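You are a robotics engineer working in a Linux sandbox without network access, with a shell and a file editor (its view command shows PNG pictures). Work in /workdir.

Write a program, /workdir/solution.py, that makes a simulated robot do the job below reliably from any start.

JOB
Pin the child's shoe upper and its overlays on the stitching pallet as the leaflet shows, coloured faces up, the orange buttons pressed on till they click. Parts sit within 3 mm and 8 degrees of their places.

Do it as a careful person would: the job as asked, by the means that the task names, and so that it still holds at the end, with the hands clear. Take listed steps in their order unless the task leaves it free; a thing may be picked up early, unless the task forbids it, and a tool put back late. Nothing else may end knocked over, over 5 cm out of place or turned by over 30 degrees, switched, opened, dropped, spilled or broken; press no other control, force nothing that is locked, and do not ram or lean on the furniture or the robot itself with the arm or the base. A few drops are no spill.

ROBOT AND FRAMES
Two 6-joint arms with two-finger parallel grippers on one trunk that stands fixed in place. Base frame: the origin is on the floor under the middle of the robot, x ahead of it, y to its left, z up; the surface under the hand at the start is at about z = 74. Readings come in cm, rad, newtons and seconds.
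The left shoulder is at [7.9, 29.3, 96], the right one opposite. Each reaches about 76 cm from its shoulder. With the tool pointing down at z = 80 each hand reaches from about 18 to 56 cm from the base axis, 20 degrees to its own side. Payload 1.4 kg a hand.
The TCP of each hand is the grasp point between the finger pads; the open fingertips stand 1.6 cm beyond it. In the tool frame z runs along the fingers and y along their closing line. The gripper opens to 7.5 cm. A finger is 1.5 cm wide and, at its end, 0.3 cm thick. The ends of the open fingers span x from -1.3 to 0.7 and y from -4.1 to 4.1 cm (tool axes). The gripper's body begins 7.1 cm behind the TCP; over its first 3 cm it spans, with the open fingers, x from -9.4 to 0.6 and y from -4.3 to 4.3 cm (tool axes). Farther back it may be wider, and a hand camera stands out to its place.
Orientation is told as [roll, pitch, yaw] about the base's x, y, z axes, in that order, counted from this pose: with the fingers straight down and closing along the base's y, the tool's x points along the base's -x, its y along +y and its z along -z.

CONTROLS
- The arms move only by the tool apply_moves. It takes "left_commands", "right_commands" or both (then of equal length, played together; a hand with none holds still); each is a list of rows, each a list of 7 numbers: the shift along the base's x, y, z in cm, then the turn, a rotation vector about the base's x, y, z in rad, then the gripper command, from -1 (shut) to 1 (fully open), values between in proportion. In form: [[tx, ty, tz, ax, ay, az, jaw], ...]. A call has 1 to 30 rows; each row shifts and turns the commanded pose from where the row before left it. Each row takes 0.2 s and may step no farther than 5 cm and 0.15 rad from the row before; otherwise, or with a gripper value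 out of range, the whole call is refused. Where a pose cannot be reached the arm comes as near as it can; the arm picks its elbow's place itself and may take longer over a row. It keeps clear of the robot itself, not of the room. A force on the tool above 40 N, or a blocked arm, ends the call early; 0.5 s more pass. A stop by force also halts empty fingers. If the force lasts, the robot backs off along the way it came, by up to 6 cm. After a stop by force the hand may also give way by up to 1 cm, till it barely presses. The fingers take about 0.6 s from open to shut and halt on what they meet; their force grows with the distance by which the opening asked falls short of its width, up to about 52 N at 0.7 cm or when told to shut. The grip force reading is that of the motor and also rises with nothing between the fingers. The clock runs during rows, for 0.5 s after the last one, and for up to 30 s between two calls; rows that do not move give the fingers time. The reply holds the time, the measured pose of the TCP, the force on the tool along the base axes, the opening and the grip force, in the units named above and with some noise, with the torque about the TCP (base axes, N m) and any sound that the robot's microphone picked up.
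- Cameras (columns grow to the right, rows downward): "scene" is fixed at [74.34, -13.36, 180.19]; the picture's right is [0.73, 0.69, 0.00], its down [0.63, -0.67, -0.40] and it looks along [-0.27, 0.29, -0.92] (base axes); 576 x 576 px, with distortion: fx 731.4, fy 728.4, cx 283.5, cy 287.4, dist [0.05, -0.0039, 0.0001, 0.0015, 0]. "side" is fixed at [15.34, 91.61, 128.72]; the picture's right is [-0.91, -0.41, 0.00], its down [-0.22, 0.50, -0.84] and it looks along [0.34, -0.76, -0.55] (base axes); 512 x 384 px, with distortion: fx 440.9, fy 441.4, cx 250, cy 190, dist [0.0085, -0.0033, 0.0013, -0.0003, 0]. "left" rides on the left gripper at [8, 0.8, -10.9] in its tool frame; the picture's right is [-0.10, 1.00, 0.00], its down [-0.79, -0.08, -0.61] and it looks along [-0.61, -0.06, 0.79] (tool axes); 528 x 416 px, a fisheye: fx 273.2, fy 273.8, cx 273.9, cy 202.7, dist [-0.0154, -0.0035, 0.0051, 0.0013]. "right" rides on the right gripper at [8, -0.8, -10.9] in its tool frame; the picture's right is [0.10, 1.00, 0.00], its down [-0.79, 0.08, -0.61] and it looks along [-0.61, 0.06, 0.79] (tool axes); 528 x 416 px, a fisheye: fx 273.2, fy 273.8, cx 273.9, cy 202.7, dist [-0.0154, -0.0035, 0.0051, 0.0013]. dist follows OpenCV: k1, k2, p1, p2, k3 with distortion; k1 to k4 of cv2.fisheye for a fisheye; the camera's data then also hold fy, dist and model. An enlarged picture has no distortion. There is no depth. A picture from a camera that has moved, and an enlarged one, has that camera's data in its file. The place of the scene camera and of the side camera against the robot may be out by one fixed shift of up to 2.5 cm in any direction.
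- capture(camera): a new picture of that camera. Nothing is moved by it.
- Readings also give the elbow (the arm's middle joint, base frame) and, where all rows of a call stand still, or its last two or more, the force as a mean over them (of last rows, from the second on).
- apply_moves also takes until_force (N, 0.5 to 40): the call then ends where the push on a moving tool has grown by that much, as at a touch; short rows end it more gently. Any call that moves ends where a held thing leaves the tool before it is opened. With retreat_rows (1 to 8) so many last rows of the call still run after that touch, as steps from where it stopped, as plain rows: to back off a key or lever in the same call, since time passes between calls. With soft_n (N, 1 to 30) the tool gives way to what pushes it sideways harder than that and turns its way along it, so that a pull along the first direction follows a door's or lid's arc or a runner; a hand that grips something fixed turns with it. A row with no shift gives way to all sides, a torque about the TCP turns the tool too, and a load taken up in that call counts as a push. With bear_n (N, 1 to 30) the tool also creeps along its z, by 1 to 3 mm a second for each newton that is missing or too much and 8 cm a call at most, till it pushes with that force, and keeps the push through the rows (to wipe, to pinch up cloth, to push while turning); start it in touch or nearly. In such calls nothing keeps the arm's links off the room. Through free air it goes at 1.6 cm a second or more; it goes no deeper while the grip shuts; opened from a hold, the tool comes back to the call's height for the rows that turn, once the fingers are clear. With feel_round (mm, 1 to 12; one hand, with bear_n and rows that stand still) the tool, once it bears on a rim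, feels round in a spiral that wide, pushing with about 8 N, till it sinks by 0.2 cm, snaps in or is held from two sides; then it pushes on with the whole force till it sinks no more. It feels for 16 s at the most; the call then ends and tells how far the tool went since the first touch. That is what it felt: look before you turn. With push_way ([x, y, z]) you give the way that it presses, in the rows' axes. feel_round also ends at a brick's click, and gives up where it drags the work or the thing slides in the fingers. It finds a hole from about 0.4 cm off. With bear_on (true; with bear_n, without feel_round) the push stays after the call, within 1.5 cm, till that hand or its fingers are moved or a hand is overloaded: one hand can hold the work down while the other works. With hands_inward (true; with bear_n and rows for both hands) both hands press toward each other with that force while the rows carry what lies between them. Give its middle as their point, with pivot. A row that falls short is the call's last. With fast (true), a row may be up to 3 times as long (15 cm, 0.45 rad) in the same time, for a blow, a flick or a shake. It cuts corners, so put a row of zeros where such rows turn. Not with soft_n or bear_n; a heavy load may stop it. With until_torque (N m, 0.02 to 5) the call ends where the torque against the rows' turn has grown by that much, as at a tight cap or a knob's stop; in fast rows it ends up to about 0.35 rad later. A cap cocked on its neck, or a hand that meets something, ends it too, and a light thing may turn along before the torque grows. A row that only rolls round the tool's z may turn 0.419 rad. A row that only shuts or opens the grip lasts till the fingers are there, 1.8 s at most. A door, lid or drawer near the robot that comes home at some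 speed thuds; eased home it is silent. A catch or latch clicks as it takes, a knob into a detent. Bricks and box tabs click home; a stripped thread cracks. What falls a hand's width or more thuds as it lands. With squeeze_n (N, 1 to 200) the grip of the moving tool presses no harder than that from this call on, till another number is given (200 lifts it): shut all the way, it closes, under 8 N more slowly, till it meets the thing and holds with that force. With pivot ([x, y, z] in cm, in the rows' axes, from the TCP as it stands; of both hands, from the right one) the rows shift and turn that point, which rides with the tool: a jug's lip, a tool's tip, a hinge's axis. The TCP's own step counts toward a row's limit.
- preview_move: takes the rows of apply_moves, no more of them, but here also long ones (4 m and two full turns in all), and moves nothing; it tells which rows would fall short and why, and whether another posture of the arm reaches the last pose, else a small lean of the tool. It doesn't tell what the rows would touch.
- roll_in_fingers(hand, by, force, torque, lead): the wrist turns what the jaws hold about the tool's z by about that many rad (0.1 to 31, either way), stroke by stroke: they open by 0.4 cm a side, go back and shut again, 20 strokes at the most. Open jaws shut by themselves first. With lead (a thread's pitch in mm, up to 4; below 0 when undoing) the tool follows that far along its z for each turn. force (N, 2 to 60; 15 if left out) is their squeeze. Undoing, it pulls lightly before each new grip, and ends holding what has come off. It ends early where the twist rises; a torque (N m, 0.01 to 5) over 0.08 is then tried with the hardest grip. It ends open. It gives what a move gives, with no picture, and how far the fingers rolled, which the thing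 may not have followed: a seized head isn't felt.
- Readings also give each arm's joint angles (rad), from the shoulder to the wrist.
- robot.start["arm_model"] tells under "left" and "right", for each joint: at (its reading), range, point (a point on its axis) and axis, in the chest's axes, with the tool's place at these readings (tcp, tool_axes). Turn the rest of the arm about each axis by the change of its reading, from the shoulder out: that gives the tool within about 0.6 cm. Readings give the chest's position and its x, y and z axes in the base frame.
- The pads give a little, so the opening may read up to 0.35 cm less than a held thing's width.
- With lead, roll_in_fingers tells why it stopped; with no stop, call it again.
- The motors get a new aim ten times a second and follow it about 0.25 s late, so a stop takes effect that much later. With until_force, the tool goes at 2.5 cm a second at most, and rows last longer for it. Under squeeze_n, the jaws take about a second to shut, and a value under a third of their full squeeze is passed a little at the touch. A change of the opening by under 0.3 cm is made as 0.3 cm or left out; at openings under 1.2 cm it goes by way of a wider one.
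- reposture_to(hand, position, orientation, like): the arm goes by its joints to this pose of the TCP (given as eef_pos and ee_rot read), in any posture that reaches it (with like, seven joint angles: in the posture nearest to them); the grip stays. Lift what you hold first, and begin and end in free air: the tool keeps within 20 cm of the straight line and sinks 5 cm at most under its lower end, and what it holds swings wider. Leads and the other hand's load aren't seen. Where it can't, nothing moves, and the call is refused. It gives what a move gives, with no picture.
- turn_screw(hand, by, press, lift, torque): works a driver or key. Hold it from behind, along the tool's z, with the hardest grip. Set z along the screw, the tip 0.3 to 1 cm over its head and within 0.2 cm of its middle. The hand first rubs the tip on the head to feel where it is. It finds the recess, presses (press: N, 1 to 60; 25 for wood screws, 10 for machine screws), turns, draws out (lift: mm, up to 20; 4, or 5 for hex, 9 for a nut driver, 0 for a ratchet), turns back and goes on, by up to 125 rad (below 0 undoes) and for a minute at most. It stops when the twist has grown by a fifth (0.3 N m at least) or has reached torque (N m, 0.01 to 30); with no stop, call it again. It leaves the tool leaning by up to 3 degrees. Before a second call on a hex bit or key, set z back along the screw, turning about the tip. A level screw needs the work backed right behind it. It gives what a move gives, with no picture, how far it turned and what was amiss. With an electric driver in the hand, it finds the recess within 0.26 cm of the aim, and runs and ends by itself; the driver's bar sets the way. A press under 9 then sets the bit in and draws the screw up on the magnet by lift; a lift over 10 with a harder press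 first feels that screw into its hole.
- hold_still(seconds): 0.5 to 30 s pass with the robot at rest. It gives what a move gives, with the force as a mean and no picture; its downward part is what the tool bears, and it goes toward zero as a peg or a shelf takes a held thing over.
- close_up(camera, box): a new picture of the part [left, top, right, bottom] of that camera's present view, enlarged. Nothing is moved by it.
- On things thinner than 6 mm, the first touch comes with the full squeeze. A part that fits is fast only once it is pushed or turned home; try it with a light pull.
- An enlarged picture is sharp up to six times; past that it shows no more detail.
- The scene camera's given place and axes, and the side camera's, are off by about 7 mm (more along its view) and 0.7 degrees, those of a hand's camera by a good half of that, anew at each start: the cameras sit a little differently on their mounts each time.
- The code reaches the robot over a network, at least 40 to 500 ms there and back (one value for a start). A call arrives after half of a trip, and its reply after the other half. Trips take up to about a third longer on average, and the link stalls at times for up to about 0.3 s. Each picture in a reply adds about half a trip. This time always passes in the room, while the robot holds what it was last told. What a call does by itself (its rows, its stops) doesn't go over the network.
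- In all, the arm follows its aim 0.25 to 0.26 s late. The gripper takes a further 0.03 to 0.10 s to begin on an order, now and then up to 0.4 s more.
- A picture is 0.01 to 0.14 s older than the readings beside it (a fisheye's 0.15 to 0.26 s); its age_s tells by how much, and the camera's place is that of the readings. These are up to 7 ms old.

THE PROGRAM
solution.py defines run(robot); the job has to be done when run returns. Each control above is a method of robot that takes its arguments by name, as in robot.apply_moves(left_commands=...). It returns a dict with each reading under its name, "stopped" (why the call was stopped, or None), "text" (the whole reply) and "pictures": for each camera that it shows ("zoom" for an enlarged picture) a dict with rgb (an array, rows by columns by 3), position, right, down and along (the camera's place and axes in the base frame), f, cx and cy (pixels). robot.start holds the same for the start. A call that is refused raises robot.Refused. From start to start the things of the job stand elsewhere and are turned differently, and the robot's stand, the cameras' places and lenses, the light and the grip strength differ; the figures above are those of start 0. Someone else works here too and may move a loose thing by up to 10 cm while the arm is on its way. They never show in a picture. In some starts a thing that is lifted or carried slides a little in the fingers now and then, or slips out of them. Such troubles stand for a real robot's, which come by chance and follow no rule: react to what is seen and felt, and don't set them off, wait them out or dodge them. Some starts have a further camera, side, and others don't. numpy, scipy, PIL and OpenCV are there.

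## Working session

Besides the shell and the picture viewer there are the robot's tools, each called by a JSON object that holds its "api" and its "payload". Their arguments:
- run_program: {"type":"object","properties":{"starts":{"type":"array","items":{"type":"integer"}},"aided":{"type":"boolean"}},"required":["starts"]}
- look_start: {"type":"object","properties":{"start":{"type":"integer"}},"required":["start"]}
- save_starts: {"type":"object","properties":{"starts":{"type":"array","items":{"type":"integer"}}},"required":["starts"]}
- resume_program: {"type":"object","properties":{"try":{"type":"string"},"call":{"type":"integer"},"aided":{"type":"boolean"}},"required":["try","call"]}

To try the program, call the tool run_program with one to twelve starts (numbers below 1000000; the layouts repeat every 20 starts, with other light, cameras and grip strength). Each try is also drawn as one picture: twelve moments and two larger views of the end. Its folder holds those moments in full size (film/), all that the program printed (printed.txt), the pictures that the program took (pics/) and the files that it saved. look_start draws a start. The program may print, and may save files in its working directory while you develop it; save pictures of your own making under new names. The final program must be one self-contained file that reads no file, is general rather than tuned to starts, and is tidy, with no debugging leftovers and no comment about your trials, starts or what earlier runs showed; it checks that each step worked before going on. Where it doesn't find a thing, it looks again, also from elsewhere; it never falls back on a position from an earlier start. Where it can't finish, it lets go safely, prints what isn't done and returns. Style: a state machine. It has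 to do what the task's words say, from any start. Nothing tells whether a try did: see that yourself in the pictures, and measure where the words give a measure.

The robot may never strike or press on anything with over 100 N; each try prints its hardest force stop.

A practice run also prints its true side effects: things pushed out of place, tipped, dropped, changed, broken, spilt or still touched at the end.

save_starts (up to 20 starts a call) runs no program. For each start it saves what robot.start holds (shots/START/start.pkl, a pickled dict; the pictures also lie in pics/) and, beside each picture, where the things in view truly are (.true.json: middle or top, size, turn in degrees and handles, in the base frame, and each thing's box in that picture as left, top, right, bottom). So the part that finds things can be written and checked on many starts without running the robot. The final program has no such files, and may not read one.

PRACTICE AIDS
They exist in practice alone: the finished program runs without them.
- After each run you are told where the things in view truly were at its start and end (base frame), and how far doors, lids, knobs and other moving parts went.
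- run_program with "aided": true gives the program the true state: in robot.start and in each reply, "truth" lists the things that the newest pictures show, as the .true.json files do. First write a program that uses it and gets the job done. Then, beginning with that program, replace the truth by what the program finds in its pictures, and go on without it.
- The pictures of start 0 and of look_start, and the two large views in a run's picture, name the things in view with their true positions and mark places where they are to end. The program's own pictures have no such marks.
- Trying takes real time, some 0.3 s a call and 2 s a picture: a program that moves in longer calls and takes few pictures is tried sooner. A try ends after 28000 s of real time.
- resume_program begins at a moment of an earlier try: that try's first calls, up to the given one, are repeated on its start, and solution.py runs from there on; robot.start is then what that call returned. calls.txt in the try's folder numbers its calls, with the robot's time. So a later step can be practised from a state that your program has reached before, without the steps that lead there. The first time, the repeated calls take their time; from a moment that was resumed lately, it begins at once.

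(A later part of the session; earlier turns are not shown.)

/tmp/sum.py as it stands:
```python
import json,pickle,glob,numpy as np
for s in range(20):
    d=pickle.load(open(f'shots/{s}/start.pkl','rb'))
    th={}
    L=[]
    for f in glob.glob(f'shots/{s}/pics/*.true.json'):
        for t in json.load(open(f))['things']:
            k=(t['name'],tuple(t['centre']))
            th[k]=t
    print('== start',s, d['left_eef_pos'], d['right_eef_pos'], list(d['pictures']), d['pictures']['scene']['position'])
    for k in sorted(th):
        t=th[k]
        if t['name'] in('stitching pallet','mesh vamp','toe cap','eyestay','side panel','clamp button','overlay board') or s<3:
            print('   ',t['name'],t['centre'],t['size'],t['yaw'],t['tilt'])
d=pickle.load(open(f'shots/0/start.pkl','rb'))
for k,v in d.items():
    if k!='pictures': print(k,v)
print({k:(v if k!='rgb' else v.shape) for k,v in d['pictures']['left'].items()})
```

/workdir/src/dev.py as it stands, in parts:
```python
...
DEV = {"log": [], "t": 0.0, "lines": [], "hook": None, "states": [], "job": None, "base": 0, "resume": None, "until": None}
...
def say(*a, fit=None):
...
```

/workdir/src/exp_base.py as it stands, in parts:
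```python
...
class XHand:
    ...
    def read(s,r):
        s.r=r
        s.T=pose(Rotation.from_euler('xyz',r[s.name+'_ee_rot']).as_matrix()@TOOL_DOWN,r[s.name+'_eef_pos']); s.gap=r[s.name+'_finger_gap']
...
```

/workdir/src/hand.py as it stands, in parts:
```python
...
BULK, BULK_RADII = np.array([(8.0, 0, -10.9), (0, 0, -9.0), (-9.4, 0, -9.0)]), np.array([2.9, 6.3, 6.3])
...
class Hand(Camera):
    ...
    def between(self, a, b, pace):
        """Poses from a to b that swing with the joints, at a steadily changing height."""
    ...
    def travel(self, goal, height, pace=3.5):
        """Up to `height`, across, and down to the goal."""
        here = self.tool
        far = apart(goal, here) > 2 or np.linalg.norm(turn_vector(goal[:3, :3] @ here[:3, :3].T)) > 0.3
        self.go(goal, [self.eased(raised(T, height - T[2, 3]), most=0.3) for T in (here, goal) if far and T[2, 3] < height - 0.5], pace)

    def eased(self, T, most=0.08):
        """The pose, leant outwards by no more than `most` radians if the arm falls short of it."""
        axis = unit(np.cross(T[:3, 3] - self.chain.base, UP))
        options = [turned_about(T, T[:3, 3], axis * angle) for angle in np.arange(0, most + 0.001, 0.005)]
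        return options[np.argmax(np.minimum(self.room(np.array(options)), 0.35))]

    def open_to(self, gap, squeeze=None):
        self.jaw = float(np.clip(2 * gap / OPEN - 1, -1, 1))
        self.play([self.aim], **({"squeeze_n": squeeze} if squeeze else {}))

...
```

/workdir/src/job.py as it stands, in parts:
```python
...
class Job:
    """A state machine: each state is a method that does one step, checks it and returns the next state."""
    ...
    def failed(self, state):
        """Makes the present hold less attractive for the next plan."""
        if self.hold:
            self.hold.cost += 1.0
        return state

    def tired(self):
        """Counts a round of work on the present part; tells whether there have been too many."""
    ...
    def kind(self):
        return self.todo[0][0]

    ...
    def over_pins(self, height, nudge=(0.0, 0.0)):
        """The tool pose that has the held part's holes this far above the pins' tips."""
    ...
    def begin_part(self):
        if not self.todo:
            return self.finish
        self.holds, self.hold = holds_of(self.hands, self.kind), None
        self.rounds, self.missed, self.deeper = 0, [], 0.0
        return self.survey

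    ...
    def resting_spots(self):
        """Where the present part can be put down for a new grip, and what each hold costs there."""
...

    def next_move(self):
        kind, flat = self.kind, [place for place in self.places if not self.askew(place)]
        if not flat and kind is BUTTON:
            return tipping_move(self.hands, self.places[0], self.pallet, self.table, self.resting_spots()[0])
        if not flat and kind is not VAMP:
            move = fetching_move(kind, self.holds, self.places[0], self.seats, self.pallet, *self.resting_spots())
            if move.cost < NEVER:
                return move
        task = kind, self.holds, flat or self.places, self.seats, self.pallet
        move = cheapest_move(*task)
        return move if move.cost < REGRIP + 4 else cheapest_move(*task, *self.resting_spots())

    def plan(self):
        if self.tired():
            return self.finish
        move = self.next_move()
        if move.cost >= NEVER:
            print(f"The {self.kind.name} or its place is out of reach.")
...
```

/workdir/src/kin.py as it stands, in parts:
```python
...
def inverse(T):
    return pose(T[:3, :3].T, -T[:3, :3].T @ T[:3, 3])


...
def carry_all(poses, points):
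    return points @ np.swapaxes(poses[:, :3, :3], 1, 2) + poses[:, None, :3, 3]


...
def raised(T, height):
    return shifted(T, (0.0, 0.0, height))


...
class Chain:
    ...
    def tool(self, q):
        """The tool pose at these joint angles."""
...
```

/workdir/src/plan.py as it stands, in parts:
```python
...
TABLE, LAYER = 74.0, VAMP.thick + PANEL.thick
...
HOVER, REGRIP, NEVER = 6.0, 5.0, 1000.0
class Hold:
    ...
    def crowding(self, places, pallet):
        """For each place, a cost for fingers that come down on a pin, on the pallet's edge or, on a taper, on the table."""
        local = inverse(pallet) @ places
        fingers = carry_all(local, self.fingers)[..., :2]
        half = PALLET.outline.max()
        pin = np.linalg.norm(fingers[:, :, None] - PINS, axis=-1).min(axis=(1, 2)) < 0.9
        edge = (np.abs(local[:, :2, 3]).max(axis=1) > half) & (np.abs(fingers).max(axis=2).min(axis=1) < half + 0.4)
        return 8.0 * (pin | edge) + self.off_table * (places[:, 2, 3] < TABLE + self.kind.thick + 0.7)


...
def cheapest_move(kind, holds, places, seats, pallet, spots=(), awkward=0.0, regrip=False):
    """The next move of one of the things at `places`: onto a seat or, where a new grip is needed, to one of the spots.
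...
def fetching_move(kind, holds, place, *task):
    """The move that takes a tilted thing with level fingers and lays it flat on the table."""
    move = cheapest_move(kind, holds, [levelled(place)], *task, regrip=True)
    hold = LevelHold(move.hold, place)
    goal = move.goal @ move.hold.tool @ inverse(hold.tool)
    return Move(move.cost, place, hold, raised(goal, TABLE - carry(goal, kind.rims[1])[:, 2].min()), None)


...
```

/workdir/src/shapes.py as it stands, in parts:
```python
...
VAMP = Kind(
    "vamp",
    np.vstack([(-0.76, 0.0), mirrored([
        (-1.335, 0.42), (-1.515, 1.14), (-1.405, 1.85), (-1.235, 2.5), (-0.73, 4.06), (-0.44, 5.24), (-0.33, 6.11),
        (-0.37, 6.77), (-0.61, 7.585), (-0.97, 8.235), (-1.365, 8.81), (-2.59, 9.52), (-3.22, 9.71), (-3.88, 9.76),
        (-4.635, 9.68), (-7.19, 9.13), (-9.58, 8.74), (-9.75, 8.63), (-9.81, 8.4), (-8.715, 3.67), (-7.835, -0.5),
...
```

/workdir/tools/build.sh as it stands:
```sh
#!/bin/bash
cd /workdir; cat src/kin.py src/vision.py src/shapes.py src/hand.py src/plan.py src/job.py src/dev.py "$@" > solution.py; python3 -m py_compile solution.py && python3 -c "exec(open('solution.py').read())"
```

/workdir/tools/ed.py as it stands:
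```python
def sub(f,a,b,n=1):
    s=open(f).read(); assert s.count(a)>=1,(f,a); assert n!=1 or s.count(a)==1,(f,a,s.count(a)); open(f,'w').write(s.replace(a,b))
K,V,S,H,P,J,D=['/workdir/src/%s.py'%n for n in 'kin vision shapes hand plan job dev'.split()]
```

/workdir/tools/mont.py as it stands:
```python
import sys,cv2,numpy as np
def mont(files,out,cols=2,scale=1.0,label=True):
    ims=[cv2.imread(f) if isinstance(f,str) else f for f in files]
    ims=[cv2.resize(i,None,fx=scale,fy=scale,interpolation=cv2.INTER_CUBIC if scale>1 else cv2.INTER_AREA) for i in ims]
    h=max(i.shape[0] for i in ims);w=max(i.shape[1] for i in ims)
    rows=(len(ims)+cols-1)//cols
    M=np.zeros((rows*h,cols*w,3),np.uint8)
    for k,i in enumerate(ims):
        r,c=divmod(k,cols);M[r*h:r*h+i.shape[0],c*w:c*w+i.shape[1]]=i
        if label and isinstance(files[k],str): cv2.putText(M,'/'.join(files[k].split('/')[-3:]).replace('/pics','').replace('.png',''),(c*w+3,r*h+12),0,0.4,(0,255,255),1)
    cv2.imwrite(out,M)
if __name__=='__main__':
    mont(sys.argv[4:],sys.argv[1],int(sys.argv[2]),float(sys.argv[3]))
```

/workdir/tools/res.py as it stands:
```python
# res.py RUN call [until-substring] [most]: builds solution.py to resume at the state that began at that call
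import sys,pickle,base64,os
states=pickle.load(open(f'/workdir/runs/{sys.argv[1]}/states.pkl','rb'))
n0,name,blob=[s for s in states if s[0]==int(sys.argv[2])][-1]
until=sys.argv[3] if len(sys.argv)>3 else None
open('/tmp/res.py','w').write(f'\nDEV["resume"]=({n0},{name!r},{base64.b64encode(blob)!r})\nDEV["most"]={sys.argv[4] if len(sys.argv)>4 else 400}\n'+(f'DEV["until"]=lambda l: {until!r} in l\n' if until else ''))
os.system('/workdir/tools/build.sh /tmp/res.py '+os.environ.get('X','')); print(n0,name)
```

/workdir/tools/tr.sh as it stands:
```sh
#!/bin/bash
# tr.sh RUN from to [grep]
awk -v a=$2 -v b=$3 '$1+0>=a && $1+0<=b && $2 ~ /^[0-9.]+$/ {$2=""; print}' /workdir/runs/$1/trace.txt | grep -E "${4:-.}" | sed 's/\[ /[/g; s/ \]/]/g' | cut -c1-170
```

View /tmp/m.png

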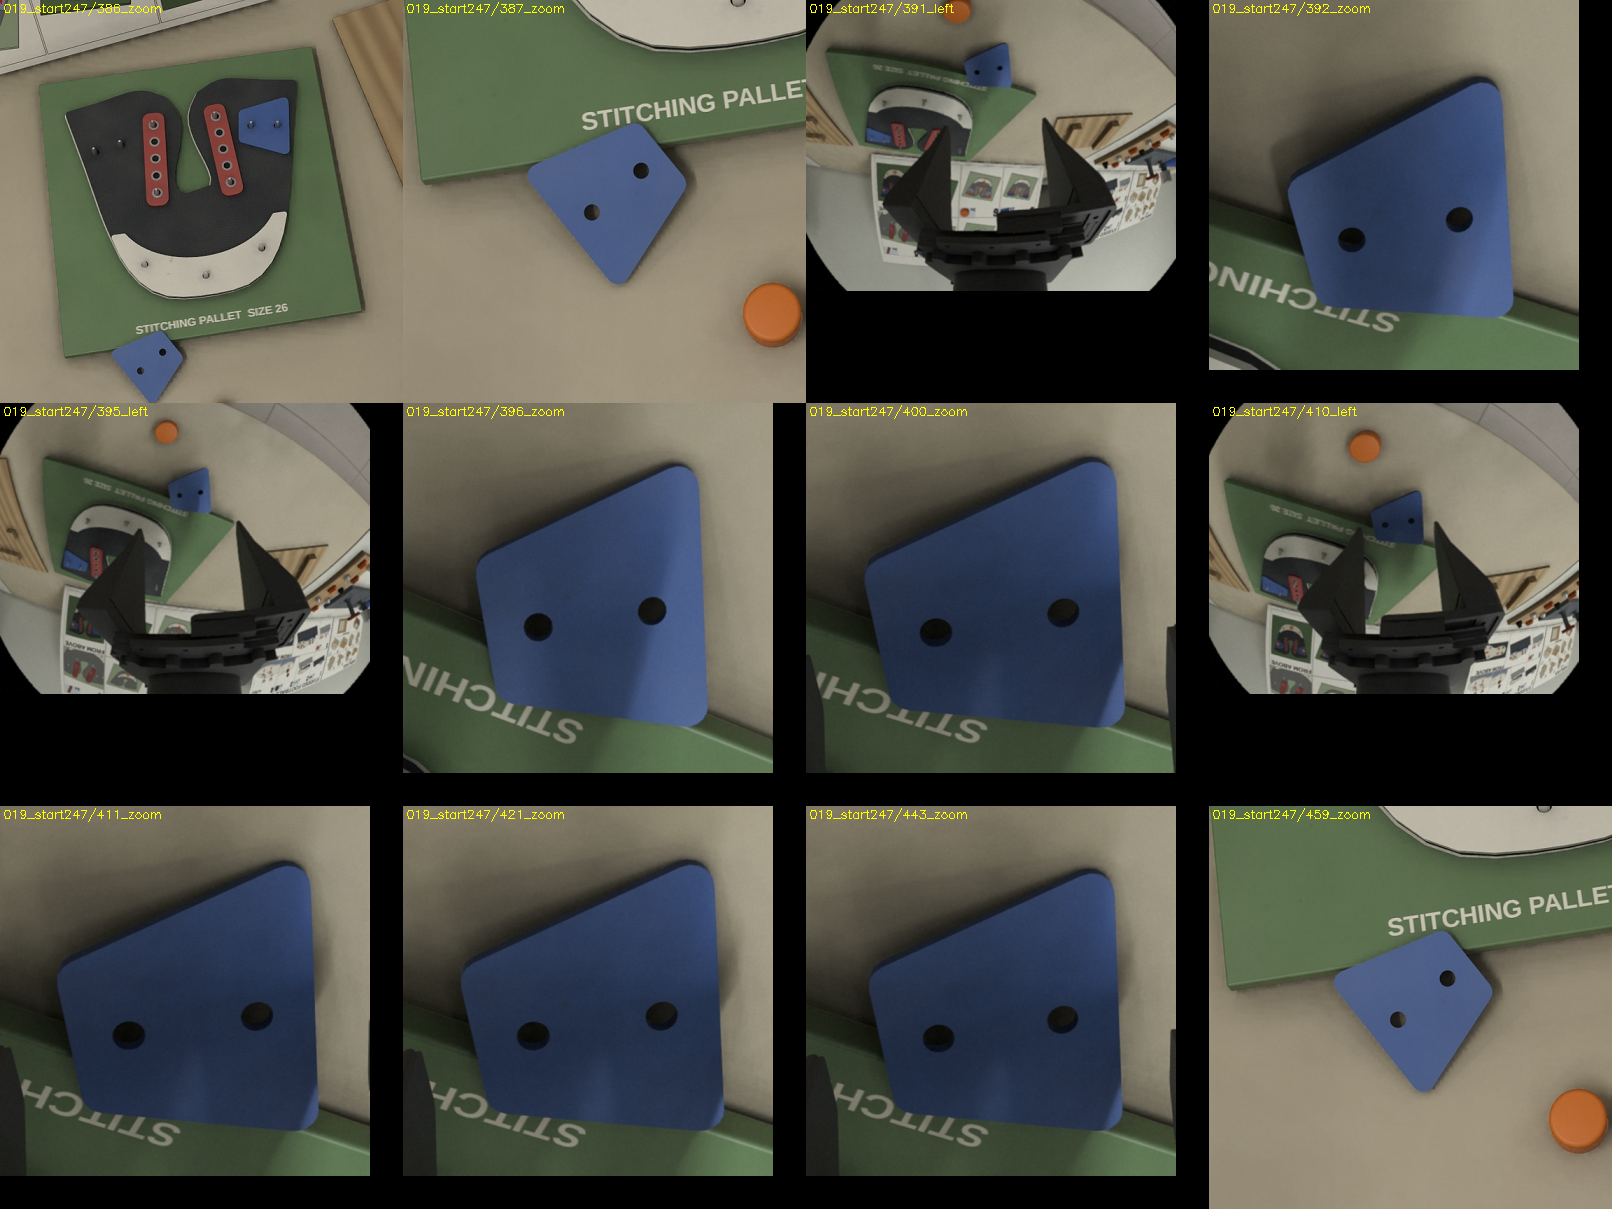

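```bash
cd /workdir; cat > /tmp/x.py <<'E'
DEV["resume"]=(344,)+DEV["resume"][1:]
_load=load_job
def load_job(b,robot):
    j=_load(b,robot)
    for h in j.hands: h.aim=h.read
    j.parked=set(j.hands)
    return j
E
X=/tmp/x.py python3 tools/res.py 020_start247 314 PINNED 90
```

```text
314 survey
```

{"api": "resume_program", "payload": {"try": "019_start247", "call": 344}}

```text
start 247: the program ran to its end; ended at 659 s after 96 calls; force stops 0; side effects: none; picture: runs/021_start247/film.png
truly, at the start (base frame, cm): stitching pallet middle [49.7, 1.8, 75.2], turned -97.0 degrees; mesh vamp middle [47.0, 30.4, 75.9], turned -64.0 degrees; toe cap middle [59.3, -22.6, 75.7], turned -86.0 degrees; eyestay middle [46.1, -23.5, 75.7], turned 4.0 degrees; side panel middle [51.5, -18.8, 75.7], turned 94.0 degrees; eyestay middle [41.2, -23.9, 75.7], turned 4.0 degrees; side panel middle [52.1, -27.5, 75.7], turned -86.0 degrees; clamp button middle [30.0, -12.2, 74.6], turned 10.0 degrees; clamp button middle [31.7, 4.3, 74.6], turned 150.0 degrees; clamp button middle [33.4, -17.6, 74.6], turned -129.0 degrees; overlay board middle [50.6, -23.2, 74.8], turned -86.0 degrees; last heel middle [40.5, -39.0, 77.0], turned -98.0 degrees; vamp rest middle [46.6, 30.2, 74.8], turned -64.0 degrees; instep block middle [54.3, -39.1, 75.3], turned -84.0 degrees; last thimble middle [38.0, -56.2, 77.3], turned -90.0 degrees; leaflet middle [74.6, 11.1, 87.3], turned -88.0 degrees
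truly, at the end (base frame, cm): stitching pallet middle [49.7, 1.8, 75.2], turned -97.0 degrees; mesh vamp middle [50.2, 1.7, 75.2], turned -97.0 degrees; toe cap middle [43.9, 2.4, 75.5], turned -97.0 degrees; eyestay middle [53.3, 4.1, 75.5], turned -101.0 degrees; side panel middle [37.2, 8.4, 74.8], turned 114.0 degrees; eyestay middle [52.6, -1.4, 75.5], turned -93.0 degrees; side panel middle [53.7, -5.2, 75.5], turned -105.0 degrees; clamp button middle [30.0, -12.2, 74.6], turned 10.0 degrees; clamp button middle [31.7, 4.3, 74.6], turned 150.0 degrees; clamp button middle [33.4, -17.6, 74.6], turned -129.0 degrees; vamp rest middle [46.6, 30.2, 74.8], turned -64.0 degrees; thumb screw middle [38.0, -61.8, 77.3], turned -90.0 degrees; last thimble middle [38.0, -56.2, 77.3], turned -90.0 degrees; overlay board middle [50.6, -23.2, 74.8], turned -86.0 degrees; parts block middle [38.0, -59.0, 76.1], turned -90.0 degrees; leaflet middle [74.6, 11.1, 87.3], turned -88.0 degrees
dev: call cap
```

```bash
cd /workdir; bash tools/tr.sh 021_start247 0 1000 | cut -c1-150; ls tools; cat tools/lib.py | head -40; cat tools/replay.py
```

```text
344  survey
346  scene pallet [48.76 2.25 75.27] 0.80
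347  spot side panel [36.18 8.84 75.17] 25 tilt 2 0.92
347  away 2.8 False
347  plan
347  move side panel left lean 20 width 4.2 cost 11.2 [36.18 8.84] -> [54.33 8.21] True
347  reach
351  spot side panel [36.1 8.81 74.94] 25 tilt 12 0.88
351  plan
351  move side panel left lean 10 width 4.2 cost 18.7 [36.1 8.81] -> [38.09 20.3] False
351  reach
355  spot side panel [36.14 8.89 74.72] 25 tilt 12 0.90
355  straddle
359  part [36.08 8.96 74.71] tilt [-11.8 2.1] moved [-0.06 0.07 -0.01] [(200, 220), (15, 24)]
359  off [0.05 -0.15 1.69] [0.01 0.01 0.01]
363  at grip [0.09 -0.09 0.69] [-6.0, 3.5, 9.3]
370  part [36.1 8.94 74.73] tilt [-11.9 2.1] moved [0.02 -0.02 0.02] [(200, 220), (15, 24)]
370  off [-0.06 0.06 1.49] [-0.03 -0.01 0.]
375  at grip [0.02 0.06 0.64] [-5.4, 3.3, 9.3]
382  part [36.09 8.96 74.72] tilt [-11.7 2.1] moved [-0.01 0.02 -0.] [(198, 220), (15, 24)]
382  off [0.08 0.05 1.61] [-0.01 -0. -0.03]
386  at grip [0.02 0. 0.66] [-3.0, 3.7, 9.4]
392  part [36.07 8.97 74.72] tilt [-11.8 2.2] moved [-0.02 0.01 0.] [(200, 220), (15, 24)]
392  off [-0.02 -0.03 1.68] [-0. -0. 0.]
396  at grip [0.1 -0.11 0.64] [-4.8, 3.4, 9.8]
402  part [36.05 8.97 74.72] tilt [-11.8 2.1] moved [-0.01 -0. -0.] [(203, 220), (16, 24)]
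402  off [-0.02 0.02 1.59] [-0.01 -0. 0.]
406  at grip [-0. -0.01 0.65] [-5.6, 2.9, 9.2]
409  let_go
412  survey
416  scene pallet [48.76 2.25 75.27] 0.81
417  spot side panel [36.13 8.84 75.16] 25 tilt 2 0.91
417  away 2.8 False
417  plan
417  move side panel left lean 20 width 4.2 cost 11.2 [36.13 8.84] -> [54.34 8.2] True
417  reach
421  spot side panel [36.05 8.77 74.91] 25 tilt 12 0.83
421  plan
421  move side panel left lean 10 width 4.2 cost 18.7 [36.05 8.77] -> [38.09 20.3] False
421  reach
425  spot side panel [36.06 8.9 74.72] 25 tilt 12 0.90
425  straddle
429  part [36.06 8.97 74.7] tilt [-11.8 2.2] moved [-0.01 0.07 -0.01] [(199, 220), (14, 24)]
429  off [0.05 -0.15 1.58] [-0. -0. 0.02]
433  at grip [0.24 -0.18 0.68] [-3.8, 3.4, 9.9]
440  part [36.05 8.95 74.73] tilt [-11.6 2.] moved [-0. -0.02 0.03] [(202, 220), (15, 24)]
away.py
bare1.py
bias.py
bias2.py
bias3.py
bias4.py
bias5.py
bias6.py
bias7.py
bt.py
btn1.py
build.sh
colstat.py
drift.py
ed.py
ev.py
fake.py
final.sh
fing1.py
fing2.py
fing3.py
geo1.py
geo2.py
geo3.py
geo4.py
geo5.py
grip.py
grips.py
hc1.py
lens.py
lib.py
low.py
mkset.py
mkspot.py
mont.py
mot1.py
mot2.py
pal1.py
pal2.py
pics.py
plan1.py
plan2.py
plan3.py
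presses.py
raw.py
replay.py
res.py
sag.py
sag2.py
seat.py
st.py
sum.py
surv1.py
top1.py
tr.sh
tru.py
vgrasp.py
zerr.py
import sys,pickle,glob,os,json,time
import numpy as np
np.set_printoptions(precision=3,suppress=True,linewidth=170)
def load(*names):
    g={}
    exec(compile(''.join(open(f'/workdir/src/{n}.py').read() for n in names),'src','exec'),g)
    return g
def draw(g,fits,v=None,scale=1):
    import cv2
    if not isinstance(fits,list): fits=[fits]
    if v is None: v=fits[0].matches[0][1].view
    im=np.uint8(np.clip(v.rgb*np.where(v.hidden[...,None]>0,0.75,1)+np.where(v.hidden[...,None]>0,[0,0,30],0),0,255))[...,::-1]
    im=cv2.resize(im,None,fx=scale,fy=scale,interpolation=cv2.INTER_CUBIC)
    for fit in fits:
      for mark,m in fit.matches:
        if not len(m.points) or m.view.rgb is not v.rgb: continue
        for p,r in zip(v.project(g['carry'](fit.pose,m.points)),m.misses(fit.pose)):
            cv2.circle(im,tuple(np.int32(((p+.5)*scale-.5)*16)),14,(0,255,255) if abs(r)<1.3 else (255,0,255),-1,cv2.LINE_AA,4)
    return im
# replay.py RUN call [call..] : re-run the recorded try from the state before the first call, drawing the fits made at these calls
from lib import *
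import cv2,base64
from mont import mont
run=sys.argv[1]; want=list(map(int,sys.argv[2:]))
g={}; exec(compile(open(os.environ.get('SRC',f'runs/{run}/solution.py')).read(),'solution.py','exec'),g)
st,log=pickle.load(open(f'runs/{run}/rec.pkl','rb')); states=pickle.load(open(f'runs/{run}/states.pkl','rb')); base=states[0][0]
un=lambda r: dict(r,pictures={k:dict(p,rgb=cv2.imdecode(p['rgb'],1)[...,::-1].copy()) for k,p in r['pictures'].items()})
n0,name,blob=[s for s in states if s[0]<want[0]][-1]
class Stop(Exception): pass
class R:
    Refused=Stop
    def __init__(s): s.i=n0-base; s.start=un(log[s.i-1][2] if s.i else st)
    def __getattr__(s,name):
        def call(**k):
            if s.i+base>=want[-1]: raise g['Done']()
            n,_,r=log[s.i]; s.i+=1
            if n!=name: print('diverged at',s.i+base,n,name); raise g['Done']()
            return un(r)
        return call
ims=[]
def hook(l,f):
    if int(l.split()[0]) in want:
        print(l[:200])
        if f is not None and os.environ.get('W','') in l:
            for v in {id(m.view.rgb):m.view for _,m in f.matches}.values(): ims.append(draw(g,f,v))
g['DEV'].update(hook=hook,resume=(n0,name,base64.b64encode(blob)))
os.makedirs('/tmp/fk',exist_ok=True); os.chdir('/tmp/fk'); g['run'](R())
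if ims: mont(ims,'/tmp/m.png',min(len(ims),int(os.environ.get('C',4))),float(os.environ.get('S',0.9)))
```

```bash
cd /workdir; python3 - <<'E'
import sys; sys.path.append('tools')
from ed import *
sub(J,'''        if not flat and kind is not VAMP:
            move = fetching_move(kind, self.holds, self.places[0], self.seats, self.pallet, *self.resting_spots())
            if move.cost < NEVER:
                return move
        task = kind, self.holds, flat or self.places, self.seats, self.pallet
        move = cheapest_move(*task)
        return move if move.cost < REGRIP + 4 else cheapest_move(*task, *self.resting_spots())
''','''        task = kind, self.holds, flat or self.places, self.seats, self.pallet
        move = cheapest_move(*task)
        if move.cost >= REGRIP + 4:
            move = cheapest_move(*task, *self.resting_spots())
        if not flat and kind is not VAMP and (move.cost >= NEVER or self.failures % 2):
            level = fetching_move(kind, self.holds, self.places[0], self.seats, self.pallet, *self.resting_spots())
            return level if level.cost < NEVER else move
        return move
''')
sub(J,'''        if self.hold:
            self.hold.cost += 1.0
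        return state
''','''        if self.hold:
            self.hold.cost += 1.0
        self.failures += 1
        return state
''')
sub(J,"self.rounds, self.missed, self.deeper = 0, [], 0.0","self.rounds, self.failures, self.missed, self.deeper = 0, 0, [], 0.0")
sub(J,'''    def next_move(self):
''','''    def next_move(self):
        """A tilted overlay is tried in turn with fingers that follow its tilt and with level ones."""
''')
sub(P,'''        """For each place, a cost for fingers that come down on a pin, on the pallet's edge or, on a taper, on the table."""
''','''        """For each place, a cost for fingers that come down on a pin, on the pallet's edge or, on a taper, on the table,
        and for a camera that the thing's tilt brings near the table."""
''')
sub(P,'''        return 8.0 * (pin | edge) + self.off_table''','''        low = (carry_all(places @ self.tool, BULK[:1])[:, 0, 2] < TABLE + 4) & (self.lean < 45)
        return 8.0 * (pin | edge) + 30.0 * low + self.off_table''')
E
sed -i 's/^    j.parked=set(j.hands)/    j.parked=set(j.hands); j.failures=0/' /tmp/x.py;  X=/tmp/x.py python3 tools/res.py 020_start247 314 PINNED 200; cat tools/sum.py
```

```text
314 survey
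# one line per cycle
import sys,re
for run in sys.argv[1:]:
    print('==',run); cur=''; n=0
    for l in open(f'/workdir/runs/{run}/trace.txt'):
        m=re.match(r'\s*(\d+)\s+([\d.]+) (.*)',l)
        if not m: continue
        c,t,x=m.groups(); x=x.strip()
        if x.startswith('move'):
            if cur: print(cur)
            w=x.split(); cur='%s %s'%(c,re.sub(r'\s+',' ',x[5:]).replace(' lean ','').replace('width','w').replace('cost','c').replace('True','').replace('False','REST'))
            cur=re.sub(r'(\d)\.\d+(?=[ \]])',lambda m:m.group(0)[:3],cur)
        elif x in('straddle','pinch','check_press','lift','align','lower','press','release','lay','put_back','let_go','scan','finish','fetch','inspect','tamp','upend','push'): cur+=' '+x[:2].upper()+('' if x in('straddle','pinch','align','lower','release','lift') else x[2].upper()); n=0
        elif x.startswith('miss') or x.startswith('off'): cur+='.'
        elif x.startswith('SHORT'): cur+='!'
        elif x.startswith('STOPPED'): cur+=' STOP@'+c
        elif x.startswith('PINNED'): cur+=' ok'
        elif x.startswith('Traceback'): cur+=' CRASH'
    print(cur)
```

{"api": "resume_program", "payload": {"try": "019_start247", "call": 344}}

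```text
start 247: the program ran to its end; ended at 591 s after 50 calls; force stops 0; side effects: none; picture: runs/022_start247/film.png
truly, at the start (base frame, cm): stitching pallet middle [49.7, 1.8, 75.2], turned -97.0 degrees; mesh vamp middle [47.0, 30.4, 75.9], turned -64.0 degrees; toe cap middle [59.3, -22.6, 75.7], turned -86.0 degrees; eyestay middle [46.1, -23.5, 75.7], turned 4.0 degrees; side panel middle [51.5, -18.8, 75.7], turned 94.0 degrees; eyestay middle [41.2, -23.9, 75.7], turned 4.0 degrees; side panel middle [52.1, -27.5, 75.7], turned -86.0 degrees; clamp button middle [30.0, -12.2, 74.6], turned 10.0 degrees; clamp button middle [31.7, 4.3, 74.6], turned 150.0 degrees; clamp button middle [33.4, -17.6, 74.6], turned -129.0 degrees; overlay board middle [50.6, -23.2, 74.8], turned -86.0 degrees; last heel middle [40.5, -39.0, 77.0], turned -98.0 degrees; vamp rest middle [46.6, 30.2, 74.8], turned -64.0 degrees; instep block middle [54.3, -39.1, 75.3], turned -84.0 degrees; last thimble middle [38.0, -56.2, 77.3], turned -90.0 degrees; leaflet middle [74.6, 11.1, 87.3], turned -88.0 degrees
truly, at the end (base frame, cm): stitching pallet middle [49.7, 1.8, 75.2], turned -97.0 degrees; mesh vamp middle [50.2, 1.7, 75.2], turned -97.0 degrees; toe cap middle [43.9, 2.4, 75.5], turned -97.0 degrees; eyestay middle [53.3, 4.2, 75.5], turned -101.0 degrees; side panel middle [55.3, 7.7, 75.5], turned 91.0 degrees; eyestay middle [52.6, -1.4, 75.5], turned -93.0 degrees; side panel middle [53.7, -5.2, 75.5], turned -105.0 degrees; clamp button middle [30.0, -12.2, 74.6], turned 10.0 degrees; clamp button middle [31.7, 4.3, 74.6], turned 150.0 degrees; clamp button middle [33.4, -17.6, 74.6], turned -129.0 degrees; leaflet middle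 [74.6, 11.1, 87.3], turned -88.0 degrees; vamp rest middle [46.6, 30.2, 74.8], turned -64.0 degrees; overlay board middle [50.6, -23.2, 74.8], turned -86.0 degrees; last thimble middle [38.0, -56.2, 77.3], turned -90.0 degrees; parts block middle [38.0, -59.0, 76.1], turned -90.0 degrees; short stud middle [52.5, 48.4, 75.8], turned -90.0 degrees
```

```bash
cd /workdir; cat > tools/drop.py <<'E'

DROPS = {}
_bring, _lay = Job.bring, Job.lay
def _drop(self, goal, height):
    hand = self.hand
    key = len(self.pinned)
    if DROPS.get(key, 0) >= 1: return False
    DROPS[key] = DROPS.get(key, 0) + 1
    rng = np.random.default_rng(int(abs(hand.read[0, 3]) * 1e4) + key)
    poses = hand.between(hand.eased(raised(hand.tool, height - hand.tool[2, 3]), 0.3), hand.eased(raised(goal, height - goal[2, 3]), 0.3), 1.0)
    T = poses[int(rng.uniform(0.0, 0.95) * len(poses))]
    hand.travel(T, height, 2.5)
    say("move DROP", self.kind.name, (inverse(self.pallet) @ hand.tool @ self.held)[:3, 3])
    hand.open_to(hand.gap + 1.5)
    self.rounds, self.failures = 0, 0
    return True
def bring(self):
    goal = self.over_pins(2.0)
    return self.failed(self.let_go) if _drop(self, goal, max(goal[2, 3] + 0.8, self.hand.tool[2, 3])) else _bring(self)
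def lay(self):
    goal = self.goal @ inverse(self.held)
    return self.failed(self.let_go) if self.seat is None and self.kind is not VAMP and _drop(self, goal, goal[2, 3] + 5.2) else _lay(self)
Job.bring, Job.lay = bring, lay
DEV["most"] = 2200
E
tools/build.sh tools/drop.py
```

```text
(no output)
```

{"api": "run_program", "payload": {"starts": [301,304,307,313,316,311]}}

```text
start 301: the program ran to its end; ended at 1697 s after 964 calls; force stops 0; side effects: none; picture: runs/023_start301/film.png
truly, at the start (base frame, cm): stitching pallet middle [53.6, 6.2, 75.2], turned -88.0 degrees; mesh vamp middle [49.8, 34.5, 75.9], turned -80.0 degrees; toe cap middle [60.5, -16.9, 75.7], turned -92.0 degrees; eyestay middle [47.3, -16.4, 75.7], turned -2.0 degrees; side panel middle [53.2, -12.2, 75.7], turned 88.0 degrees; eyestay middle [42.3, -16.2, 75.7], turned -2.0 degrees; side panel middle [52.9, -21.0, 75.7], turned -92.0 degrees; clamp button middle [38.1, 1.6, 74.6], turned 103.0 degrees; clamp button middle [37.8, -4.7, 74.6], turned -99.0 degrees; clamp button middle [35.9, 27.5, 74.6], turned 147.0 degrees; last heel middle [45.5, -34.0, 77.0], turned -98.0 degrees; overlay board middle [51.8, -16.5, 74.8], turned -92.0 degrees; vamp rest middle [49.3, 34.4, 74.8], turned -80.0 degrees; instep block middle [59.3, -34.1, 75.3], turned -84.0 degrees; last thimble middle [43.0, -51.2, 77.3], turned -90.0 degrees; parts block middle [43.0, -54.0, 76.1], turned -90.0 degrees
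truly, at the end (base frame, cm): stitching pallet middle [53.6, 6.2, 75.2], turned -88.0 degrees; mesh vamp middle [54.0, 6.2, 75.2], turned -88.0 degrees; toe cap middle [47.9, 6.1, 75.5], turned -88.0 degrees; eyestay middle [57.0, 3.6, 75.5], turned -84.0 degrees; side panel middle [58.3, 12.9, 75.5], turned 99.0 degrees; eyestay middle [56.9, 9.2, 75.5], turned 88.0 degrees; side panel middle [58.6, -0.1, 75.5], turned -96.0 degrees; clamp button middle [58.0, 14.0, 76.3], turned 77.0 degrees; clamp button middle [46.4, 6.0, 76.3], turned -141.0 degrees; clamp button middle [58.5, -1.3, 76.3], turned 125.0 degrees; cleat middle [42.5, 53.4, 75.7], turned -90.0 degrees; short stud middle [42.5, 58.6, 75.8], turned -90.0 degrees; thumb screw middle [43.0, -56.8, 77.3], turned -90.0 degrees; last thimble middle [43.0, -51.2, 77.3], turned -90.0 degrees; parts block middle [43.0, -54.0, 76.1], turned -90.0 degrees; short stud middle [47.5, 53.4, 75.8], turned -90.0 degrees
bring was stopped: stopped in row 7 (left hand): the held thing left the tool; the commanded pose is now the measured one

start 304: the program ran to its end; ended at 2190 s after 1256 calls; force stops 0; side effects: none; picture: runs/023_start304/film.png
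truly, at the start (base frame, cm): stitching pallet middle [45.4, 12.2, 75.2], turned -92.0 degrees; mesh vamp middle [50.7, 38.4, 75.9], turned -83.0 degrees; toe cap middle [54.9, -13.0, 75.7], turned -86.0 degrees; eyestay middle [41.7, -14.0, 75.7], turned 4.0 degrees; side panel middle [47.0, -9.2, 75.7], turned 94.0 degrees; eyestay middle [36.7, -14.4, 75.7], turned 4.0 degrees; side panel middle [47.7, -18.0, 75.7], turned -86.0 degrees; clamp button middle [35.1, 32.7, 74.6], turned 22.0 degrees; clamp button middle [31.1, 27.5, 74.6], turned -60.0 degrees; clamp button middle [29.8, 8.7, 74.6], turned 81.0 degrees; thumb screw middle [33.0, -51.8, 77.3], turned -90.0 degrees; last thimble middle [33.0, -46.2, 77.3], turned -90.0 degrees; parts block middle [33.0, -49.0, 76.1], turned -90.0 degrees; last heel middle [35.5, -29.0, 77.0], turned -98.0 degrees; last stand middle [47.5, -49.0, 75.7], turned -180.0 degrees; last forepart middle [40.5, -69.3, 76.2], turned -86.0 degrees
truly, at the end (base frame, cm): stitching pallet middle [45.4, 12.2, 75.2], turned -92.0 degrees; mesh vamp middle [45.9, 12.2, 75.2], turned -92.0 degrees; toe cap middle [39.7, 12.3, 75.5], turned -92.0 degrees; eyestay middle [49.1, -17.0, 74.6], turned 10.0 degrees; side panel middle [55.2, -11.5, 75.7], turned 101.0 degrees; eyestay middle [47.0, -15.8, 74.6], turned 10.0 degrees; side panel middle [56.8, -19.8, 75.7], turned -79.0 degrees; clamp button middle [35.1, 32.7, 74.6], turned 22.0 degrees; clamp button middle [31.1, 27.5, 74.6], turned -60.0 degrees; clamp button middle [29.8, 8.7, 74.6], turned 81.0 degrees; thumb screw middle [33.0, -51.8, 77.3], turned -90.0 degrees; cleat middle [32.5, 58.4, 75.7], turned -90.0 degrees; short stud middle [32.5, 63.6, 75.8], turned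 -90.0 degrees; last thimble middle [33.0, -46.2, 77.3], turned -90.0 degrees; parts block middle [33.0, -49.0, 76.1], turned -90.0 degrees; short stud middle [37.5, 58.4, 75.8], turned -90.0 degrees
Not done: the eyestay is not pinned.
Not done: the eyestay is not pinned.
Not done: the side panel is not pinned.
Not done: the side panel is not pinned.
Not done: the button is not pinned.
Not done: the button is not pinned.
Not done: the button is not pinned.

start 307: the program ran to its end; ended at 2877 s after 1470 calls; force stops 0; side effects: none; picture: runs/023_start307/film.png
truly, at the start (base frame, cm): stitching pallet middle [49.7, 1.8, 75.2], turned -97.0 degrees; mesh vamp middle [47.0, 30.4, 75.9], turned -64.0 degrees; toe cap middle [59.3, -22.6, 75.7], turned -86.0 degrees; eyestay middle [46.1, -23.5, 75.7], turned 4.0 degrees; side panel middle [51.5, -18.8, 75.7], turned 94.0 degrees; eyestay middle [41.2, -23.9, 75.7], turned 4.0 degrees; side panel middle [52.1, -27.5, 75.7], turned -86.0 degrees; clamp button middle [30.0, -12.2, 74.6], turned 10.0 degrees; clamp button middle [31.7, 4.3, 74.6], turned 150.0 degrees; clamp button middle [33.4, -17.6, 74.6], turned -129.0 degrees; last heel middle [40.5, -39.0, 77.0], turned -98.0 degrees; overlay board middle [50.6, -23.2, 74.8], turned -86.0 degrees; instep block middle [54.3, -39.1, 75.3], turned -84.0 degrees; last thimble middle [38.0, -56.2, 77.3], turned -90.0 degrees; vamp rest middle [46.6, 30.2, 74.8], turned -64.0 degrees; parts block middle [38.0, -59.0, 76.1], turned -90.0 degrees
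truly, at the end (base frame, cm): stitching pallet middle [49.7, 1.9, 75.2], turned -96.0 degrees; mesh vamp middle [50.3, 1.9, 75.2], turned -96.0 degrees; toe cap middle [43.9, 2.6, 75.5], turned -96.0 degrees; eyestay middle [52.7, -1.2, 75.5], turned 87.0 degrees; side panel middle [57.5, -13.9, 76.6], turned 170.0 degrees; eyestay middle [53.4, 4.4, 75.5], turned 80.0 degrees; side panel middle [53.7, -5.2, 75.5], turned -105.0 degrees; clamp button middle [30.0, -12.2, 74.6], turned 10.0 degrees; clamp button middle [31.7, 4.3, 74.6], turned 150.0 degrees; clamp button middle [33.4, -17.6, 74.6], turned -129.0 degrees; short stud middle [37.5, 53.6, 75.8], turned -90.0 degrees; last thimble middle [38.0, -56.2, 77.3], turned -90.0 degrees; cleat middle [37.5, 48.4, 75.7], turned -90.0 degrees; thumb screw middle [38.0, -61.8, 77.3], turned -90.0 degrees; parts block middle [38.0, -59.0, 76.1], turned -90.0 degrees; cleat middle [42.5, 53.6, 75.7], turned -90.0 degrees
Not done: the side panel is not pinned.
Not done: the button is not pinned.
Not done: the button is not pinned.
Not done: the button is not pinned.

start 313: the program ran to its end; ended at 717 s after 421 calls; force stops 0; side effects: none; picture: runs/023_start313/film.png
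truly, at the start (base frame, cm): stitching pallet middle [52.3, 1.2, 75.2], turned -85.0 degrees; mesh vamp middle [54.9, 28.8, 75.9], turned -84.0 degrees; toe cap middle [63.5, -21.9, 75.7], turned -86.0 degrees; eyestay middle [50.3, -22.8, 75.7], turned 4.0 degrees; side panel middle [55.7, -18.0, 75.7], turned 94.0 degrees; eyestay middle [45.3, -23.1, 75.7], turned 4.0 degrees; side panel middle [56.3, -26.8, 75.7], turned -86.0 degrees; clamp button middle [35.4, 12.6, 74.6], turned 169.0 degrees; clamp button middle [35.3, 3.4, 74.6], turned -51.0 degrees; clamp button middle [38.4, 22.5, 74.6], turned -91.0 degrees; last heel middle [45.5, -39.0, 77.0], turned -98.0 degrees; overlay board middle [54.8, -22.5, 74.8], turned -86.0 degrees; instep block middle [59.3, -39.1, 75.3], turned -84.0 degrees; last thimble middle [43.0, -56.2, 77.3], turned -90.0 degrees; vamp rest middle [54.4, 28.7, 74.8], turned -84.0 degrees; parts block middle [43.0, -59.0, 76.1], turned -90.0 degrees
truly, at the end (base frame, cm): stitching pallet middle [52.3, 1.2, 75.2], turned -85.0 degrees; mesh vamp middle [52.8, 1.3, 75.2], turned -85.0 degrees; toe cap middle [41.2, 19.2, 74.1], turned -135.0 degrees; eyestay middle [51.0, -23.0, 75.7], turned 3.0 degrees; side panel middle [56.3, -18.2, 75.7], turned 89.0 degrees; eyestay middle [46.0, -23.2, 75.7], turned 3.0 degrees; side panel middle [56.9, -27.1, 75.7], turned -87.0 degrees; clamp button middle [35.4, 12.6, 74.6], turned 169.0 degrees; clamp button middle [35.3, 3.4, 74.6], turned -51.0 degrees; clamp button middle [38.4, 22.5, 74.6], turned -91.0 degrees; short stud middle [42.5, 53.6, 75.8], turned -90.0 degrees; last thimble middle [43.0, -56.2, 77.3], turned -90.0 degrees; cleat middle [42.5, 48.4, 75.7], turned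 -90.0 degrees; parts block middle [43.0, -59.0, 76.1], turned -90.0 degrees; cleat middle [47.5, 53.6, 75.7], turned -90.0 degrees; short stud middle [47.5, 48.4, 75.8], turned -90.0 degrees
Not done: the toe cap is not pinned.
Not done: the eyestay is not pinned.
Not done: the eyestay is not pinned.
Not done: the side panel is not pinned.
Not done: the side panel is not pinned.
Not done: the button is not pinned.
Not done: the button is not pinned.
Not done: the button is not pinned.

start 316: the program ran to its end; ended at 3840 s after 2202 calls; force stops 0; side effects: none; picture: runs/023_start316/film.png
truly, at the start (base frame, cm): stitching pallet middle [53.4, 11.3, 75.2], turned -92.0 degrees; mesh vamp middle [46.3, 39.2, 75.9], turned -74.0 degrees; toe cap middle [59.8, -12.1, 75.7], turned -85.0 degrees; eyestay middle [46.6, -13.3, 75.7], turned 5.0 degrees; side panel middle [51.9, -8.4, 75.7], turned 95.0 degrees; eyestay middle [41.6, -13.8, 75.7], turned 5.0 degrees; side panel middle [52.7, -17.2, 75.7], turned -85.0 degrees; clamp button middle [37.3, 19.1, 74.6], turned 85.0 degrees; clamp button middle [36.9, 9.6, 74.6], turned 173.0 degrees; clamp button middle [38.5, 23.5, 74.6], turned 11.0 degrees; cleat middle [42.5, 58.4, 75.7], turned -90.0 degrees; last heel middle [45.5, -29.0, 77.0], turned -98.0 degrees; short stud middle [42.5, 63.6, 75.8], turned -90.0 degrees; short stud middle [47.5, 58.4, 75.8], turned -90.0 degrees; cleat middle [47.5, 63.6, 75.7], turned -90.0 degrees; overlay board middle [51.1, -12.9, 74.8], turned -85.0 degrees
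truly, at the end (base frame, cm): stitching pallet middle [53.3, 11.1, 75.2], turned -92.0 degrees; mesh vamp middle [53.8, 11.2, 75.2], turned -91.0 degrees; toe cap middle [47.5, 11.2, 75.5], turned -92.0 degrees; eyestay middle [56.5, 8.3, 75.5], turned -87.0 degrees; side panel middle [58.3, 17.6, 75.5], turned 97.0 degrees; eyestay middle [56.7, 13.9, 75.5], turned 85.0 degrees; side panel middle [58.0, 4.5, 75.5], turned -99.0 degrees; clamp button middle [46.1, 11.3, 76.3], turned 36.0 degrees; clamp button middle [37.6, 24.0, 74.6], turned 35.0 degrees; clamp button middle [58.2, 18.7, 76.3], turned 24.0 degrees; vamp rest middle [49.3, 39.4, 74.8], turned -73.0 degrees; cleat middle [42.5, 58.4, 75.7], turned -90.0 degrees; short stud middle [47.5, 58.4, 75.8], turned -90.0 degrees; thumb screw middle [43.0, -51.8, 77.3], turned -90.0 degrees; last thimble middle [43.0, -46.2, 77.3], turned -90.0 degrees; parts block middle [43.0, -49.0, 76.1], turned -90.0 degrees
pinch was stopped: stopped in row 1 (right hand): the held thing left the tool; the commanded pose is now the measured one
dev: call cap

start 311: the program ran to its end; ended at 1253 s after 837 calls; force stops 0; side effects: none; picture: runs/023_start311/film.png
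truly, at the start (base frame, cm): stitching pallet middle [58.6, 22.7, 75.2], turned 179.0 degrees; mesh vamp middle [54.5, 47.9, 75.9], turned -88.0 degrees; toe cap middle [57.3, -2.3, 75.7], turned -90.0 degrees; eyestay middle [44.1, -2.4, 75.7], turned 0.0 degrees; side panel middle [49.8, 2.1, 75.7], turned 90.0 degrees; eyestay middle [39.1, -2.4, 75.7], turned 0.0 degrees; side panel middle [49.8, -6.7, 75.7], turned -90.0 degrees; clamp button middle [39.3, 38.7, 74.6], turned 0.0 degrees; clamp button middle [40.6, 22.4, 74.6], turned 178.0 degrees; clamp button middle [38.0, 11.0, 74.6], turned -11.0 degrees; last heel middle [45.5, -19.0, 77.0], turned -98.0 degrees; overlay board middle [48.6, -2.3, 74.8], turned -90.0 degrees; last thimble middle [43.0, -36.2, 77.3], turned -90.0 degrees; vamp rest middle [54.0, 47.8, 74.8], turned -88.0 degrees; parts block middle [43.0, -39.0, 76.1], turned -90.0 degrees; instep block middle [59.3, -19.1, 75.3], turned -84.0 degrees
truly, at the end (base frame, cm): stitching pallet middle [58.6, 22.7, 75.2], turned 179.0 degrees; mesh vamp middle [58.5, 22.2, 75.2], turned 179.0 degrees; toe cap middle [58.6, 28.5, 75.5], turned 179.0 degrees; eyestay middle [55.8, 19.5, 75.5], turned 3.0 degrees; side panel middle [49.6, 2.4, 76.0], turned 91.0 degrees; eyestay middle [61.4, 19.3, 75.5], turned -5.0 degrees; side panel middle [50.6, 4.4, 75.4], turned -125.0 degrees; clamp button middle [39.3, 38.7, 74.6], turned 0.0 degrees; clamp button middle [40.6, 22.4, 74.6], turned 178.0 degrees; clamp button middle [38.0, 11.0, 74.6], turned -11.0 degrees; thumb screw middle [43.0, -41.8, 77.3], turned -90.0 degrees; cleat middle [42.5, 68.4, 75.7], turned -90.0 degrees; parts block middle [43.0, -39.0, 76.1], turned -90.0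 degrees; short stud middle [42.5, 73.6, 75.8], turned -90.0 degrees; last thimble middle [43.0, -36.2, 77.3], turned -90.0 degrees
lift was stopped: stopped in row 4 (left hand): the held thing left the tool; the commanded pose is now the measured one
Not done: the side panel is not pinned.
Not done: the side panel is not pinned.
Not done: the button is not pinned.
Not done: the button is not pinned.
Not done: the button is not pinned.
```

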